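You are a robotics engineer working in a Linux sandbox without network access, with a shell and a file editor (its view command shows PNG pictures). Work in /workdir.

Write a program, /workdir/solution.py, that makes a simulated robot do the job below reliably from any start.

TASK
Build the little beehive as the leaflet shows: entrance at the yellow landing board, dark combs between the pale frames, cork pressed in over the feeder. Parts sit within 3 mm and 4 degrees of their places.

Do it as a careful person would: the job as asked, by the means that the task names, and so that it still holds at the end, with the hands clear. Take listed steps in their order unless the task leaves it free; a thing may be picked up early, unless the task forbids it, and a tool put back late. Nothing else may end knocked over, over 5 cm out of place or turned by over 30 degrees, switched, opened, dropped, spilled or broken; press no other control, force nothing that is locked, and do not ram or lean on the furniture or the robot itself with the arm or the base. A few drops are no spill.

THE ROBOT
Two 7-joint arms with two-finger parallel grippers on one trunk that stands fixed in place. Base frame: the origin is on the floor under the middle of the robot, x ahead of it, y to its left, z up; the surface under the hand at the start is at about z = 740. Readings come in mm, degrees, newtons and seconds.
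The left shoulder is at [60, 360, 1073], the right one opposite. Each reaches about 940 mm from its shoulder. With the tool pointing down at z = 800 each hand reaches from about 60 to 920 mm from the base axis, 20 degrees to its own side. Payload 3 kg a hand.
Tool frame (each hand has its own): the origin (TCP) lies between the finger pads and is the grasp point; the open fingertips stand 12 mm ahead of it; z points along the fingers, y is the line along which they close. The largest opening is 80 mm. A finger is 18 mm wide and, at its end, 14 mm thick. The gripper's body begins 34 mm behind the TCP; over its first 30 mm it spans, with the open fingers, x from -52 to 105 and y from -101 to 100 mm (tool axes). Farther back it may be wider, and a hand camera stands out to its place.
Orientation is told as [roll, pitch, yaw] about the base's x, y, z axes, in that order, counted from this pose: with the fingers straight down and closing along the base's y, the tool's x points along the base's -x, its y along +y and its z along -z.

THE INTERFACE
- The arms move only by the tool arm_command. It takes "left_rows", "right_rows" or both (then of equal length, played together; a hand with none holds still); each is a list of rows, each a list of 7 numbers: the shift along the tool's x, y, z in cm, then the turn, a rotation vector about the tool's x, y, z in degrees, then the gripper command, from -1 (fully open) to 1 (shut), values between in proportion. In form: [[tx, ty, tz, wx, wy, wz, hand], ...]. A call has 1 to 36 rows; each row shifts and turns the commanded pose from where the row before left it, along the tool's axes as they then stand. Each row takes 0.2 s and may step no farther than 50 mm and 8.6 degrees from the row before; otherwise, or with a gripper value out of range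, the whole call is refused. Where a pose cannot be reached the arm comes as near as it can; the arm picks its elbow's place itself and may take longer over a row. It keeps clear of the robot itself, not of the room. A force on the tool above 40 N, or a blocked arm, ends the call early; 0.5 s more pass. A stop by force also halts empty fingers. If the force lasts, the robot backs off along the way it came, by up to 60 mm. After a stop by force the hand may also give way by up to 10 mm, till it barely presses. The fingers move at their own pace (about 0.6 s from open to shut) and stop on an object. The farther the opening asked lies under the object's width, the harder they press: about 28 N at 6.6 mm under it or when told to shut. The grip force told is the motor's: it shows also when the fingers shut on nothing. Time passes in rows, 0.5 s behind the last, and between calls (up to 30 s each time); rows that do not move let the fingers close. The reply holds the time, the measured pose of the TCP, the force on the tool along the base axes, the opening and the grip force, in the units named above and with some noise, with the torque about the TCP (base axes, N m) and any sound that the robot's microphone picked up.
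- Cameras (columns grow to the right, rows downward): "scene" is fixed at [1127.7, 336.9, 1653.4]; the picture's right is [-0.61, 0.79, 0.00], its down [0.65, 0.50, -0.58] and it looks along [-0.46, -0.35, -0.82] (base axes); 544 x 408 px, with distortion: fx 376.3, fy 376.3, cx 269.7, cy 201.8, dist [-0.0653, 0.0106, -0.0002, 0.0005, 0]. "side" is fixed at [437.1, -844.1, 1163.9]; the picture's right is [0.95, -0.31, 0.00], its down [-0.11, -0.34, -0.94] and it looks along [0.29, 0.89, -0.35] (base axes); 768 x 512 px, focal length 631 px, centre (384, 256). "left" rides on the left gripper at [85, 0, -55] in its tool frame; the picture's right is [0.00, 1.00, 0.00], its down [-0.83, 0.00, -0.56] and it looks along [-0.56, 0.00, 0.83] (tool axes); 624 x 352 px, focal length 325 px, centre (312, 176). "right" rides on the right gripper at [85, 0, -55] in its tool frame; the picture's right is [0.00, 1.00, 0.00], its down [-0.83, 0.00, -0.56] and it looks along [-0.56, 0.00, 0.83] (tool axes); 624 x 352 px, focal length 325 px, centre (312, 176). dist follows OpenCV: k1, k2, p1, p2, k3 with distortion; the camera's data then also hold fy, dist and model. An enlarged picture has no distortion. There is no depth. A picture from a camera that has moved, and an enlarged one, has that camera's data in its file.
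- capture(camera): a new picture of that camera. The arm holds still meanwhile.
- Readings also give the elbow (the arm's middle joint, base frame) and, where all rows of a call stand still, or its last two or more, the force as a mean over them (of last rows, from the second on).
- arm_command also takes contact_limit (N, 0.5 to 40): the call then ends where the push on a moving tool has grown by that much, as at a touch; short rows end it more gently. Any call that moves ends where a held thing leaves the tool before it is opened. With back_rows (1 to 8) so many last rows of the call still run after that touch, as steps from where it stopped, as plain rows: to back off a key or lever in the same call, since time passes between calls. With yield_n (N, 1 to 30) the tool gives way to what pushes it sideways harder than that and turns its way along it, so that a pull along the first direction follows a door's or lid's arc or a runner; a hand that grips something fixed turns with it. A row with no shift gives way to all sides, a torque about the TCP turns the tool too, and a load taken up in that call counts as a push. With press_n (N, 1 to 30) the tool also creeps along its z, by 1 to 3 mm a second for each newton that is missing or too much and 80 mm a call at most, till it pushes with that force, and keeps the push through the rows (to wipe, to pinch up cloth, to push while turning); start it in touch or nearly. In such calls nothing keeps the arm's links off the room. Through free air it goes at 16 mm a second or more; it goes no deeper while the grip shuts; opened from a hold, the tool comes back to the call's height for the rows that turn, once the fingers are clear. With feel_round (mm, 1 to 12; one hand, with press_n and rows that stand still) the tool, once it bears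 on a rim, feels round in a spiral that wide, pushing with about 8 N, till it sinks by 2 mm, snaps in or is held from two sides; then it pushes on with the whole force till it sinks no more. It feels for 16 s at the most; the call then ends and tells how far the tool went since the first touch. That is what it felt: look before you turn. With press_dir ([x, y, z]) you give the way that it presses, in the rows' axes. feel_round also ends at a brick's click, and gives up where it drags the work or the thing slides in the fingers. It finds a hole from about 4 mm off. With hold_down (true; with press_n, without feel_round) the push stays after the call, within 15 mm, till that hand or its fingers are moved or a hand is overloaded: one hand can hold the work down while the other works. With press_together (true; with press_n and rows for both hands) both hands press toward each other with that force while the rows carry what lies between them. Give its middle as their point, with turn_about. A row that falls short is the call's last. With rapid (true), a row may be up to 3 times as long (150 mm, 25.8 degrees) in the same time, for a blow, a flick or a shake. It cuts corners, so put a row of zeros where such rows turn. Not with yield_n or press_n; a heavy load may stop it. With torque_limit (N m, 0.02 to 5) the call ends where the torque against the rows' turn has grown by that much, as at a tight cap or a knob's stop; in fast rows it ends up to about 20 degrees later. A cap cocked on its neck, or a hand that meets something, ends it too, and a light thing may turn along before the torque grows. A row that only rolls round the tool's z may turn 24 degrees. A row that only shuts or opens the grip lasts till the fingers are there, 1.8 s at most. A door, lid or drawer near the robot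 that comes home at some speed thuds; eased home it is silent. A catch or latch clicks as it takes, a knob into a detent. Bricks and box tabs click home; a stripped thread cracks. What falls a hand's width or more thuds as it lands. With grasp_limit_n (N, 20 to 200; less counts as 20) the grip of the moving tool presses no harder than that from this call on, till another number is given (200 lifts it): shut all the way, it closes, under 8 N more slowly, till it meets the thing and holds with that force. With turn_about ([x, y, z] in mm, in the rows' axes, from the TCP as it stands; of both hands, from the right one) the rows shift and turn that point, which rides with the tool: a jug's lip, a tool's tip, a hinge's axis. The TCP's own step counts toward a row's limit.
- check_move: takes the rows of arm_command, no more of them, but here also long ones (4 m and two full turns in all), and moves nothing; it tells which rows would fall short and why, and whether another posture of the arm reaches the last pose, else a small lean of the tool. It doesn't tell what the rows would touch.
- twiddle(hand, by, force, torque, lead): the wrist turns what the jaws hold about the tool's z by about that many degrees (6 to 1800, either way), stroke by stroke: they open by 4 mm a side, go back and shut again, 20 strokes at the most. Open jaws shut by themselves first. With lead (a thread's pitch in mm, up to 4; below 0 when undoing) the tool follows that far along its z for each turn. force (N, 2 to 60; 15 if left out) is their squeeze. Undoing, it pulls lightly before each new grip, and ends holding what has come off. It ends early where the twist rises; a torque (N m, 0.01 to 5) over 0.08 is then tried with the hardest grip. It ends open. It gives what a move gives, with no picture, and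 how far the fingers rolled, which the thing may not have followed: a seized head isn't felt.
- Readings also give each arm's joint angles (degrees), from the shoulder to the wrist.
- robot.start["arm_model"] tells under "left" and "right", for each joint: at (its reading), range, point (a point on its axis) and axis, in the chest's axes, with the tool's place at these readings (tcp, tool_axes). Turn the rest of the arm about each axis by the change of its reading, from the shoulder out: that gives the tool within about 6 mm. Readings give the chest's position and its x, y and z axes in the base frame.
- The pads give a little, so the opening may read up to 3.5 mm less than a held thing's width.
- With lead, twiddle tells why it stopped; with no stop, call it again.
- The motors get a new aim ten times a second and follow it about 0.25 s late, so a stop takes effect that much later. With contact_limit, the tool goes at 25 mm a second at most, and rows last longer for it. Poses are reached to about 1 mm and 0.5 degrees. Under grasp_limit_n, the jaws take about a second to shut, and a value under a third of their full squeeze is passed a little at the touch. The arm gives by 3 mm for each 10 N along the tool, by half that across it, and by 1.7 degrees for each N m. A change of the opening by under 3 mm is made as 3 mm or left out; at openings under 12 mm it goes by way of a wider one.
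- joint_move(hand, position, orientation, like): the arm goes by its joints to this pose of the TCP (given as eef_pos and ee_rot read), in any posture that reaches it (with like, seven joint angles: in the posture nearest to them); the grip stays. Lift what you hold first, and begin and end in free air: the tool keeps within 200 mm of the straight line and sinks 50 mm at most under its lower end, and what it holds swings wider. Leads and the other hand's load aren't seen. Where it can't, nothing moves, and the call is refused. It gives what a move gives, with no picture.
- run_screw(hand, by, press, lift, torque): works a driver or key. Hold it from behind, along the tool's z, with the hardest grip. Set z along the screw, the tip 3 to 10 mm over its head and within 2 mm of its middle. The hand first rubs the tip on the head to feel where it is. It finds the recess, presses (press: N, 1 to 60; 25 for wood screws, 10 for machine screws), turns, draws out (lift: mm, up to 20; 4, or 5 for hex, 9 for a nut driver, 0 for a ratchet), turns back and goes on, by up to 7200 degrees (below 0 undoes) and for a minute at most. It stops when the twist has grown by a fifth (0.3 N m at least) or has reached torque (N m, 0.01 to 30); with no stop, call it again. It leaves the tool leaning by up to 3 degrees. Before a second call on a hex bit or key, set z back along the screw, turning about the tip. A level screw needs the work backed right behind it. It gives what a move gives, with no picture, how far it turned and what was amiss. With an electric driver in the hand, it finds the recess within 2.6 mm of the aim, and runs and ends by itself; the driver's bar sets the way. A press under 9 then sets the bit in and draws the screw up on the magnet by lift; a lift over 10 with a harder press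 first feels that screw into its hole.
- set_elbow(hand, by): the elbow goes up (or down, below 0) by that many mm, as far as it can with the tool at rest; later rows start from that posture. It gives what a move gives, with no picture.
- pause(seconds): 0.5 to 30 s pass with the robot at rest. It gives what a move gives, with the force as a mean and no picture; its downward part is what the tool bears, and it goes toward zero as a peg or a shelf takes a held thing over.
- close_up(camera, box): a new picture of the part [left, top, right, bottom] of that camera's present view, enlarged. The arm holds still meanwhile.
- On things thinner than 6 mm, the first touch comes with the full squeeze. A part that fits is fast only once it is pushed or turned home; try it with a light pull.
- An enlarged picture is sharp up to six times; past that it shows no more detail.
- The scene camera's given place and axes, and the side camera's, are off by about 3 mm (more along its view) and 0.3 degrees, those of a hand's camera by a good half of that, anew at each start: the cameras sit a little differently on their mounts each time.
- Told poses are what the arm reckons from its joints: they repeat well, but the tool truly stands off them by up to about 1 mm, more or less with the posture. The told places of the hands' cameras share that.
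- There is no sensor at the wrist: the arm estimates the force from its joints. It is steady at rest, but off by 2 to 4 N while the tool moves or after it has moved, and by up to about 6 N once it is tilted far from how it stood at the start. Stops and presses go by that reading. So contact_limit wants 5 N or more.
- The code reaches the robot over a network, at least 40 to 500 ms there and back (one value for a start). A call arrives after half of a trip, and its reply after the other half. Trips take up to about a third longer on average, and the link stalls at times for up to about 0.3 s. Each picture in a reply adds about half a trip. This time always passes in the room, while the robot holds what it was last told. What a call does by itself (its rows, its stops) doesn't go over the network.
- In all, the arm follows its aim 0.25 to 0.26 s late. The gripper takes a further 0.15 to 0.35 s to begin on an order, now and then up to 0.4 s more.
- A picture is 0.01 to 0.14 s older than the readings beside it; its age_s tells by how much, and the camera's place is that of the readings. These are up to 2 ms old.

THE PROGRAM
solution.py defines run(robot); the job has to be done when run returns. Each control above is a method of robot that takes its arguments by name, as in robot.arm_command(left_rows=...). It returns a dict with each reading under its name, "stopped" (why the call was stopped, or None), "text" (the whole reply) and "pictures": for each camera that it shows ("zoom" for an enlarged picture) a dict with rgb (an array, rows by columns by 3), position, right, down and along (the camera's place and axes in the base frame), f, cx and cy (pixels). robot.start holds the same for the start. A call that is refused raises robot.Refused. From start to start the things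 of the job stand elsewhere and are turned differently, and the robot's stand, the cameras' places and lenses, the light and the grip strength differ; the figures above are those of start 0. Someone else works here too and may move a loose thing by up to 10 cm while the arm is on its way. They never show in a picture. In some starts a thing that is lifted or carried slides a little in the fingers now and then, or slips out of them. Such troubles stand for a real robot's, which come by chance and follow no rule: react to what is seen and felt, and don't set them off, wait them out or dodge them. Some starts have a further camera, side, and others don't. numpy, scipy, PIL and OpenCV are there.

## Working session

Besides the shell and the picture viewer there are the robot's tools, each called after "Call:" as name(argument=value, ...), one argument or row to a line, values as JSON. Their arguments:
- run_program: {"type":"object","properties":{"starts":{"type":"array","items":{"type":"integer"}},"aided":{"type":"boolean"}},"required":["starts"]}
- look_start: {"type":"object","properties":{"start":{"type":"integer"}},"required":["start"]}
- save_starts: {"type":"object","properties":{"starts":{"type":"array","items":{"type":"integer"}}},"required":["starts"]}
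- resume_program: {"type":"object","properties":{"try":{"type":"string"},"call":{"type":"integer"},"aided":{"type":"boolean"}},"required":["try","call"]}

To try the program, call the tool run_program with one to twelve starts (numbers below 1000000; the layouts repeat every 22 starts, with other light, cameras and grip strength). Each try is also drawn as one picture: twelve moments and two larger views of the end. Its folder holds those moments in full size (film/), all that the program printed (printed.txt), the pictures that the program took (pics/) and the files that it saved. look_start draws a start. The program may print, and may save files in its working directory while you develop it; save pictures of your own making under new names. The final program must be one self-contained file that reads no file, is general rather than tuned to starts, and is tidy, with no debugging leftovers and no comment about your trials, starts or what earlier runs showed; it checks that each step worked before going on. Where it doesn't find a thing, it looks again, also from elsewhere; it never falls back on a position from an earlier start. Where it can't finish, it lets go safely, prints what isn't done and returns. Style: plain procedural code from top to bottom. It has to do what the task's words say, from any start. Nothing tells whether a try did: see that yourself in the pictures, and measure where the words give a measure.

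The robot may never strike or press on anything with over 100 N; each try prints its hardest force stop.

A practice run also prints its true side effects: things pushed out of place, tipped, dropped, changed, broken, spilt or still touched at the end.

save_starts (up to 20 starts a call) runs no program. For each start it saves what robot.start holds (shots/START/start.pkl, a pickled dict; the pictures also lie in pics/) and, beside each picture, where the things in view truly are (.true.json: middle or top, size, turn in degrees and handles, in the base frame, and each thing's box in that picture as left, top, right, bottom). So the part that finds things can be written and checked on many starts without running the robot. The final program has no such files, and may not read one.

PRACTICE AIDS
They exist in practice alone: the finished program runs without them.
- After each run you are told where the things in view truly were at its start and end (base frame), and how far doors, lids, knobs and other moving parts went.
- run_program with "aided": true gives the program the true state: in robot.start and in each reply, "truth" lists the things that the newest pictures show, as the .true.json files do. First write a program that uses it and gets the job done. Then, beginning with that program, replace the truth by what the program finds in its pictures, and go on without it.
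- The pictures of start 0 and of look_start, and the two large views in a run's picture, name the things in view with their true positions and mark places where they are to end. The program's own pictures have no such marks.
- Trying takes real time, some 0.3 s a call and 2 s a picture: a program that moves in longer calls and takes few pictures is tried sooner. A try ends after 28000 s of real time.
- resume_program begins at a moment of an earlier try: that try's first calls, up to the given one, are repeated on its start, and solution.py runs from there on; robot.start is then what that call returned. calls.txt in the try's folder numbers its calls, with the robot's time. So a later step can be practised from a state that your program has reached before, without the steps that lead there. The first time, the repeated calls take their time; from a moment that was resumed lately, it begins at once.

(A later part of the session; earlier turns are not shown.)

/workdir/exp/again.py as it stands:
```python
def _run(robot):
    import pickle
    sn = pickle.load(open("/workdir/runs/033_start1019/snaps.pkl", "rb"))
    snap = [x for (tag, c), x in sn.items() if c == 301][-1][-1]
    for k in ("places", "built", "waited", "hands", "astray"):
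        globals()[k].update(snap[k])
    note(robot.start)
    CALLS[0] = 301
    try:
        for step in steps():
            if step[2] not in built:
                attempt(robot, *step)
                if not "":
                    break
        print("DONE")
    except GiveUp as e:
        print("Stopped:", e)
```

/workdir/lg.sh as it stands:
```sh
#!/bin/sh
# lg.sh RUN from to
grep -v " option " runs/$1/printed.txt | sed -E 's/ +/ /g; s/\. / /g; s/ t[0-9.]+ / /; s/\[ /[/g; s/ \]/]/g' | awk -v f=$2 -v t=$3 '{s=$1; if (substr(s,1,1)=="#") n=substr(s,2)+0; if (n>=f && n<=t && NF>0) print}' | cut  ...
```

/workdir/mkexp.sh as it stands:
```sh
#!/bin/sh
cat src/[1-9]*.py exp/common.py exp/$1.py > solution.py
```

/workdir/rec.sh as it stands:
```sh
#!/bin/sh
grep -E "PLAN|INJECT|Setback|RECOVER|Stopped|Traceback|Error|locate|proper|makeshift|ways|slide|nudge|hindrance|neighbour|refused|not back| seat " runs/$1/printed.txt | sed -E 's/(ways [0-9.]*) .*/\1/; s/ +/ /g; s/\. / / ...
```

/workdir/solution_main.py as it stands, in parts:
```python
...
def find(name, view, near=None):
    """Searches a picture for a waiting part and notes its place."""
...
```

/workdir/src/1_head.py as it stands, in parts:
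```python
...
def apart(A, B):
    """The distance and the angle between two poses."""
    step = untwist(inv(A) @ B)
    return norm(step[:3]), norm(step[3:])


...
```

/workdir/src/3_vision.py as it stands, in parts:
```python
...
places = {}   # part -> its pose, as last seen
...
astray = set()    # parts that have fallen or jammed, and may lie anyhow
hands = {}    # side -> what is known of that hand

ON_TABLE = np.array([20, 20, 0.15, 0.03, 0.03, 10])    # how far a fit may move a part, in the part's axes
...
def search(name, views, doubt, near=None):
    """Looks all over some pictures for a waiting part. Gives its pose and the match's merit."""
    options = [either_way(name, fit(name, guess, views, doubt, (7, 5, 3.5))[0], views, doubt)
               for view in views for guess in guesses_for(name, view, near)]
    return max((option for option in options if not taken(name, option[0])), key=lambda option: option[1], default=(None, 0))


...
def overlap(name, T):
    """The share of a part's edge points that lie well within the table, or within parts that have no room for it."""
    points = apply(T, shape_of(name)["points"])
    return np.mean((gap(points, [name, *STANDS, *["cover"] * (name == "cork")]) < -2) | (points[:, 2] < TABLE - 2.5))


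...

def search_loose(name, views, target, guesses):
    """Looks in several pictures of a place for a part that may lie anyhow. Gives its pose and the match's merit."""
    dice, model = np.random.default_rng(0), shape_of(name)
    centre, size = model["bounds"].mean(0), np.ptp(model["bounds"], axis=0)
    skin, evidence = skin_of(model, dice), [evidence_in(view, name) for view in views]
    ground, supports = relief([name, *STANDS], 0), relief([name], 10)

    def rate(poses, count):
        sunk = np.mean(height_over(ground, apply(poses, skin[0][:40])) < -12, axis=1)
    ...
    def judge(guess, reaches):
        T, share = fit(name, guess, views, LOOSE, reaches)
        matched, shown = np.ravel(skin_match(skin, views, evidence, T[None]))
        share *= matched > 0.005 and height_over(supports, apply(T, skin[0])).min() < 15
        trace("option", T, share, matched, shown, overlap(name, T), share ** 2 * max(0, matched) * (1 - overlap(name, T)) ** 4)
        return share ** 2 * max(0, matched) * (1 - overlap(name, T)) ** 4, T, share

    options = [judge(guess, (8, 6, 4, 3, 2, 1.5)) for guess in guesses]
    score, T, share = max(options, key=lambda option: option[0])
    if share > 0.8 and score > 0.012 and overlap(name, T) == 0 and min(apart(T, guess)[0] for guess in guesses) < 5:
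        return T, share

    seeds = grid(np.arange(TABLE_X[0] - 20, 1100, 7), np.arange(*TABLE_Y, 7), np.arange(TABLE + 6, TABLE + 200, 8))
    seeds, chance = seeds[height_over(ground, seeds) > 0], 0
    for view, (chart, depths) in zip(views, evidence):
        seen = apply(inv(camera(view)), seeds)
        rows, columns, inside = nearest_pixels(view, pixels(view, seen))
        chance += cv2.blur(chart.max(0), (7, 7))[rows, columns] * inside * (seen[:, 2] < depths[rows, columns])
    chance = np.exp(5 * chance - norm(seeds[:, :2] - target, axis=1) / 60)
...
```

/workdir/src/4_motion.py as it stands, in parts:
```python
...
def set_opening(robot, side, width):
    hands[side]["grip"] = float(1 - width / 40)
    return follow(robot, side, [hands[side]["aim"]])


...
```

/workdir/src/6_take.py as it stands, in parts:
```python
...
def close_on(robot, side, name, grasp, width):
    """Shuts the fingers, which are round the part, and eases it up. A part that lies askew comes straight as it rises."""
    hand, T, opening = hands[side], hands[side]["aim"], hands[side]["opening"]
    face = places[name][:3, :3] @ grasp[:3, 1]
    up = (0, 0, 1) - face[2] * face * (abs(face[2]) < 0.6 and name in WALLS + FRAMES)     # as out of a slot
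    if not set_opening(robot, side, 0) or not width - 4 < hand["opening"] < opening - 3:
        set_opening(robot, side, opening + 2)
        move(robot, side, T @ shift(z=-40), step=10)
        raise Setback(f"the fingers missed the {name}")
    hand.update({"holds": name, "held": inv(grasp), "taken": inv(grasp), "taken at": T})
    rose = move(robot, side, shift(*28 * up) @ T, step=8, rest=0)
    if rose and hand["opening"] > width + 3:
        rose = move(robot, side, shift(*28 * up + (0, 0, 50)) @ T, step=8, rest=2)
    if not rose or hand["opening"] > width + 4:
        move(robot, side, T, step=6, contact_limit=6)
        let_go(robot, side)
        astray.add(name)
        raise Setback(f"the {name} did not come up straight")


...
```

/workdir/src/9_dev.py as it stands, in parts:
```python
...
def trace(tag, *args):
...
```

Call:
run_program(
  starts=[1029,1030,1031,1032,1033,1043],
  aided=true,
)

```text
start 1029: the program ran to its end; ended at 854 s after 419 calls; force stops 0; side effects: none; picture: runs/043_start1029/film.png
truly, at the start (base frame, mm): hive floor middle [875.0, 1.0, 802.0], turned -78.0 degrees; long wall middle [773.0, 293.0, 802.0], turned 78.0 degrees; long wall middle [824.0, 282.0, 802.0], turned 78.0 degrees; entrance wall middle [675.0, 315.0, 802.0], turned -102.0 degrees; vent wall middle [726.0, 304.0, 802.0], turned -102.0 degrees; foundation frame middle [628.0, -394.0, 794.0], turned -1.0 degrees; comb frame middle [632.0, -244.0, 794.0], turned -1.0 degrees; comb frame middle [633.0, -194.0, 794.0], turned -1.0 degrees; foundation frame middle [629.0, -344.0, 794.0], turned -1.0 degrees; frame feeder middle [630.0, -294.0, 794.0], turned -1.0 degrees; inner cover middle [646.0, -12.0, 757.0], turned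 -79.0 degrees; hive roof middle [823.0, -331.0, 780.0], turned -90.0 degrees; cork middle [656.0, 182.0, 752.0], turned -98.0 degrees; slotted stand middle [751.0, 298.0, 754.0], turned -102.0 degrees; slotted stand middle [630.0, -294.0, 754.0], turned -1.0 degrees
truly, at the end (base frame, mm): hive floor middle [669.0, 0.0, 802.0], turned -99.0 degrees; long wall middle [605.0, -9.0, 812.0], turned -99.0 degrees; long wall middle [728.0, -30.0, 812.0], turned 81.0 degrees; entrance wall middle [682.0, 76.0, 812.0], turned -9.0 degrees; vent wall middle [651.0, -114.0, 812.0], turned -9.0 degrees; foundation frame middle [676.0, 44.0, 812.0], turned -10.0 degrees; comb frame middle [667.0, -19.0, 812.0], turned -9.0 degrees; comb frame middle [672.0, 11.0, 812.0], turned -9.0 degrees; foundation frame middle [662.0, -51.0, 812.0], turned -9.0 degrees; frame feeder middle [656.0, -83.0, 812.0], turned -9.0 degrees; inner cover middle [666.0, -19.0, 876.0], turned -100.0 degrees; hive roof middle [667.0, -19.0, 893.0], turned -100.0 degrees; cork middle [656.0, -82.0, 873.0], turned -104.0 degrees
    -0.1    0. ] err [ 0.3  0.5  0.1  0.  -0.1  0. ] F [ 0.3 -0.6  0.8] w 27.9 
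The hive is built.

start 1030: the program ran to its end; ended at 2971 s after 936 calls; force stops 1, the hardest at 46 N; side effects: hive cork on the floor; picture: runs/043_start1030/film.png
truly, at the start (base frame, mm): hive floor middle [857.0, 0.0, 802.0], turned -89.0 degrees; long wall middle [767.0, 312.0, 802.0], turned 88.0 degrees; long wall middle [819.0, 310.0, 802.0], turned 88.0 degrees; entrance wall middle [667.0, 315.0, 802.0], turned -92.0 degrees; vent wall middle [719.0, 313.0, 802.0], turned -92.0 degrees; foundation frame middle [639.0, -375.0, 794.0], turned 2.0 degrees; comb frame middle [634.0, -225.0, 794.0], turned 2.0 degrees; comb frame middle [632.0, -175.0, 794.0], turned 2.0 degrees; foundation frame middle [637.0, -325.0, 794.0], turned 2.0 degrees; frame feeder middle [635.0, -275.0, 794.0], turned 2.0 degrees; inner cover middle [664.0, 2.0, 757.0], turned -78.0 degrees; hive roof middle [812.0, -306.0, 780.0], turned -90.0 degrees; cork middle [593.0, 236.0, 752.0], turned -62.0 degrees; slotted stand middle [635.0, -275.0, 754.0], turned 2.0 degrees; slotted stand middle [745.0, 312.0, 754.0], turned -92.0 degrees
truly, at the end (base frame, mm): hive floor middle [671.0, 28.0, 802.0], turned -100.0 degrees; long wall middle [637.0, 278.0, 776.0], turned 141.0 degrees; long wall middle [606.0, 20.0, 812.0], turned -100.0 degrees; entrance wall middle [554.0, 191.0, 802.0], turned -37.0 degrees; vent wall middle [585.0, 233.0, 802.0], turned -37.0 degrees; foundation frame middle [639.0, -375.0, 794.0], turned 2.0 degrees; comb frame middle [634.0, -225.0, 794.0], turned 2.0 degrees; comb frame middle [632.0, -175.0, 794.0], turned 2.0 degrees; foundation frame middle [637.0, -325.0, 794.0], turned 2.0 degrees; frame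 feeder middle [635.0, -275.0, 794.0], turned 2.0 degrees; inner cover middle [759.0, 560.0, 757.0], turned -90.0 degrees; hive roof middle [812.0, -306.0, 780.0], turned -90.0 degrees; cork middle [244.0, 315.0, 15.0], turned 158.0 degrees
1, entrance wall, vent wall, feeder, comb 1, comb 2, pale frame 1, pale frame 2, cover, cork, roof

start 1031: the program ran to its end; ended at 384 s after 156 calls; force stops 0; side effects: none; picture: runs/043_start1031/film.png
truly, at the start (base frame, mm): hive floor middle [868.0, 5.0, 802.0], turned -74.0 degrees; long wall middle [715.0, 311.0, 802.0], turned 76.0 degrees; long wall middle [765.0, 298.0, 802.0], turned 76.0 degrees; entrance wall middle [617.0, 335.0, 802.0], turned -104.0 degrees; vent wall middle [668.0, 323.0, 802.0], turned -104.0 degrees; foundation frame middle [616.0, -410.0, 794.0], turned -3.0 degrees; comb frame middle [625.0, -260.0, 794.0], turned -3.0 degrees; comb frame middle [628.0, -210.0, 794.0], turned -3.0 degrees; foundation frame middle [619.0, -360.0, 794.0], turned -3.0 degrees; frame feeder middle [622.0, -310.0, 794.0], turned -3.0 degrees; inner cover middle [646.0, -2.0, 757.0], turned -83.0 degrees; hive roof middle [828.0, -317.0, 780.0], turned -93.0 degrees; cork middle [601.0, 195.0, 752.0], turned -118.0 degrees; slotted stand middle [622.0, -310.0, 754.0], turned -3.0 degrees; slotted stand middle [693.0, 316.0, 754.0], turned -104.0 degrees
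truly, at the end (base frame, mm): hive floor middle [669.0, 28.0, 802.0], turned -100.0 degrees; long wall middle [604.0, 20.0, 812.0], turned -100.0 degrees; long wall middle [728.0, -1.0, 812.0], turned 80.0 degrees; entrance wall middle [682.0, 104.0, 812.0], turned -10.0 degrees; vent wall middle [660.0, -20.0, 764.0], turned -9.0 degrees; foundation frame middle [616.0, -410.0, 794.0], turned -3.0 degrees; comb frame middle [625.0, -260.0, 794.0], turned -3.0 degrees; comb frame middle [628.0, -210.0, 794.0], turned -3.0 degrees; foundation frame middle [619.0, -360.0, 794.0], turned -3.0 degrees; frame feeder middle [622.0, -310.0, 794.0], turned -3.0 degrees; inner cover middle [760.0, 580.0, 757.0], turned -90.0 degrees; hive roof middle [828.0, -317.0, 780.0], turned -93.0 degrees; cork middle [601.0, 195.0, 752.0], turned -118.0 degrees
79.9 
Not fitted: vent wall, feeder, comb 1, comb 2, pale frame 1, pale frame 2, cover, cork, roof

start 1032: the program ran to its end; ended at 951 s after 460 calls; force stops 1, the hardest at 40 N; side effects: none; picture: runs/043_start1032/film.png
truly, at the start (base frame, mm): hive floor middle [863.0, -11.0, 802.0], turned -91.0 degrees; long wall middle [811.0, 290.0, 802.0], turned 95.0 degrees; long wall middle [863.0, 295.0, 802.0], turned 95.0 degrees; entrance wall middle [711.0, 282.0, 802.0], turned -85.0 degrees; vent wall middle [763.0, 286.0, 802.0], turned -85.0 degrees; foundation frame middle [626.0, -378.0, 794.0], turned 0.0 degrees; comb frame middle [627.0, -228.0, 794.0], turned 0.0 degrees; comb frame middle [627.0, -178.0, 794.0], turned 0.0 degrees; foundation frame middle [626.0, -328.0, 794.0], turned 0.0 degrees; frame feeder middle [626.0, -278.0, 794.0], turned 0.0 degrees;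 inner cover middle [654.0, 12.0, 757.0], turned -82.0 degrees; hive roof middle [807.0, -283.0, 780.0], turned -91.0 degrees; cork middle [627.0, 175.0, 752.0], turned -109.0 degrees; slotted stand middle [626.0, -278.0, 754.0], turned 0.0 degrees; slotted stand middle [789.0, 288.0, 754.0], turned -85.0 degrees
truly, at the end (base frame, mm): hive floor middle [694.0, 17.0, 802.0], turned -100.0 degrees; long wall middle [629.0, 8.0, 812.0], turned -100.0 degrees; long wall middle [753.0, -12.0, 812.0], turned 80.0 degrees; entrance wall middle [707.0, 94.0, 812.0], turned 170.0 degrees; vent wall middle [675.0, -97.0, 812.0], turned -10.0 degrees; foundation frame middle [702.0, 62.0, 812.0], turned -10.0 degrees; comb frame middle [695.0, 29.0, 812.0], turned -10.0 degrees; comb frame middle [691.0, -2.0, 812.0], turned -10.0 degrees; foundation frame middle [686.0, -33.0, 812.0], turned -9.0 degrees; frame feeder middle [681.0, -66.0, 812.0], turned -10.0 degrees; inner cover middle [689.0, -1.0, 876.0], turned -99.0 degrees; hive roof middle [690.0, -2.0, 893.0], turned -100.0 degrees; cork middle [679.0, -64.0, 873.0], turned -153.0 degrees
     0.1    0.1] err [-1.  -0.9  0.9  0.   0.1 -0.1] F [-0.9  0.6 -1.3] w 27.9 
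The hive is built.

start 1033: the program ran to its end; ended at 499 s after 194 calls; force stops 0; side effects: none; picture: runs/043_start1033/film.png
truly, at the start (base frame, mm): hive floor middle [881.0, 12.0, 802.0], turned -97.0 degrees; long wall middle [804.0, 336.0, 802.0], turned 90.0 degrees; long wall middle [856.0, 336.0, 802.0], turned 90.0 degrees; entrance wall middle [703.0, 336.0, 802.0], turned -90.0 degrees; vent wall middle [755.0, 336.0, 802.0], turned -90.0 degrees; foundation frame middle [622.0, -364.0, 794.0], turned 1.0 degrees; comb frame middle [619.0, -214.0, 794.0], turned 1.0 degrees; comb frame middle [618.0, -164.0, 794.0], turned 1.0 degrees; foundation frame middle [621.0, -314.0, 794.0], turned 1.0 degrees; frame feeder middle [620.0, -264.0, 794.0], turned 1.0 degrees; inner cover middle [693.0, -6.0, 757.0], turned -88.0 degrees; hive roof middle [860.0, -308.0, 780.0], turned -87.0 degrees; cork middle [572.0, 147.0, 752.0], turned -96.0 degrees; slotted stand middle [781.0, 336.0, 754.0], turned -90.0 degrees; slotted stand middle [620.0, -264.0, 754.0], turned 1.0 degrees
truly, at the end (base frame, mm): hive floor middle [664.0, 39.0, 802.0], turned -97.0 degrees; long wall middle [599.0, 28.0, 812.0], turned -97.0 degrees; long wall middle [724.0, 12.0, 812.0], turned 83.0 degrees; entrance wall middle [674.0, 115.0, 812.0], turned -7.0 degrees; vent wall middle [666.0, 45.0, 764.0], turned 170.0 degrees; foundation frame middle [622.0, -364.0, 794.0], turned 1.0 degrees; comb frame middle [619.0, -214.0, 794.0], turned 1.0 degrees; comb frame middle [618.0, -164.0, 794.0], turned 1.0 degrees; foundation frame middle [621.0, -314.0, 794.0], turned 1.0 degrees; frame feeder middle [620.0, -264.0, 794.0], turned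 1.0 degrees; inner cover middle [759.0, 581.0, 757.0], turned -90.0 degrees; hive roof middle [860.0, -308.0, 780.0], turned -87.0 degrees; cork middle [572.0, 147.0, 752.0], turned -96.0 degrees
79.8 
Not fitted: vent wall, feeder, comb 1, comb 2, pale frame 1, pale frame 2, cover, cork, roof

start 1043: the program ran to its end; ended at 1135 s after 475 calls; force stops 0; side effects: none; picture: runs/043_start1043/film.png
truly, at the start (base frame, mm): hive floor middle [857.0, -12.0, 802.0], turned -88.0 degrees; long wall middle [768.0, 295.0, 802.0], turned 90.0 degrees; long wall middle [820.0, 294.0, 802.0], turned 90.0 degrees; entrance wall middle [668.0, 296.0, 802.0], turned -90.0 degrees; vent wall middle [720.0, 295.0, 802.0], turned -90.0 degrees; foundation frame middle [622.0, -418.0, 794.0], turned -4.0 degrees; comb frame middle [631.0, -268.0, 794.0], turned -4.0 degrees; comb frame middle [635.0, -218.0, 794.0], turned -4.0 degrees; foundation frame middle [625.0, -368.0, 794.0], turned -4.0 degrees; frame feeder middle [628.0, -318.0, 794.0], turned -4.0 degrees; inner cover middle [645.0, -41.0, 757.0], turned -85.0 degrees; hive roof middle [821.0, -302.0, 780.0], turned -92.0 degrees; cork middle [603.0, 128.0, 752.0], turned -111.0 degrees; slotted stand middle [628.0, -318.0, 754.0], turned -4.0 degrees; slotted stand middle [746.0, 295.0, 754.0], turned -90.0 degrees
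truly, at the end (base frame, mm): hive floor middle [669.0, -12.0, 802.0], turned -100.0 degrees; long wall middle [604.0, -21.0, 812.0], turned -100.0 degrees; long wall middle [728.0, -42.0, 812.0], turned 80.0 degrees; entrance wall middle [682.0, 63.0, 812.0], turned -10.0 degrees; vent wall middle [650.0, -126.0, 812.0], turned -10.0 degrees; foundation frame middle [676.0, 32.0, 812.0], turned -10.0 degrees; comb frame middle [667.0, -32.0, 812.0], turned -10.0 degrees; comb frame middle [671.0, -1.0, 812.0], turned -10.0 degrees; foundation frame middle [661.0, -63.0, 812.0], turned -10.0 degrees; frame feeder middle [655.0, -94.0, 812.0], turned -10.0 degrees; inner cover middle [667.0, -30.0, 876.0], turned -100.0 degrees; hive roof middle [821.0, -302.0, 780.0], turned -92.0 degrees; cork middle [688.0, 187.0, 753.0], turned 102.0 degrees
-0.1   -0.2] err [ 0.   0.  -0.1  0.  -0.1  0.2] F [ 0.3 -0.3 -0.4] w 79.7 
Not fitted: cork, roof
```

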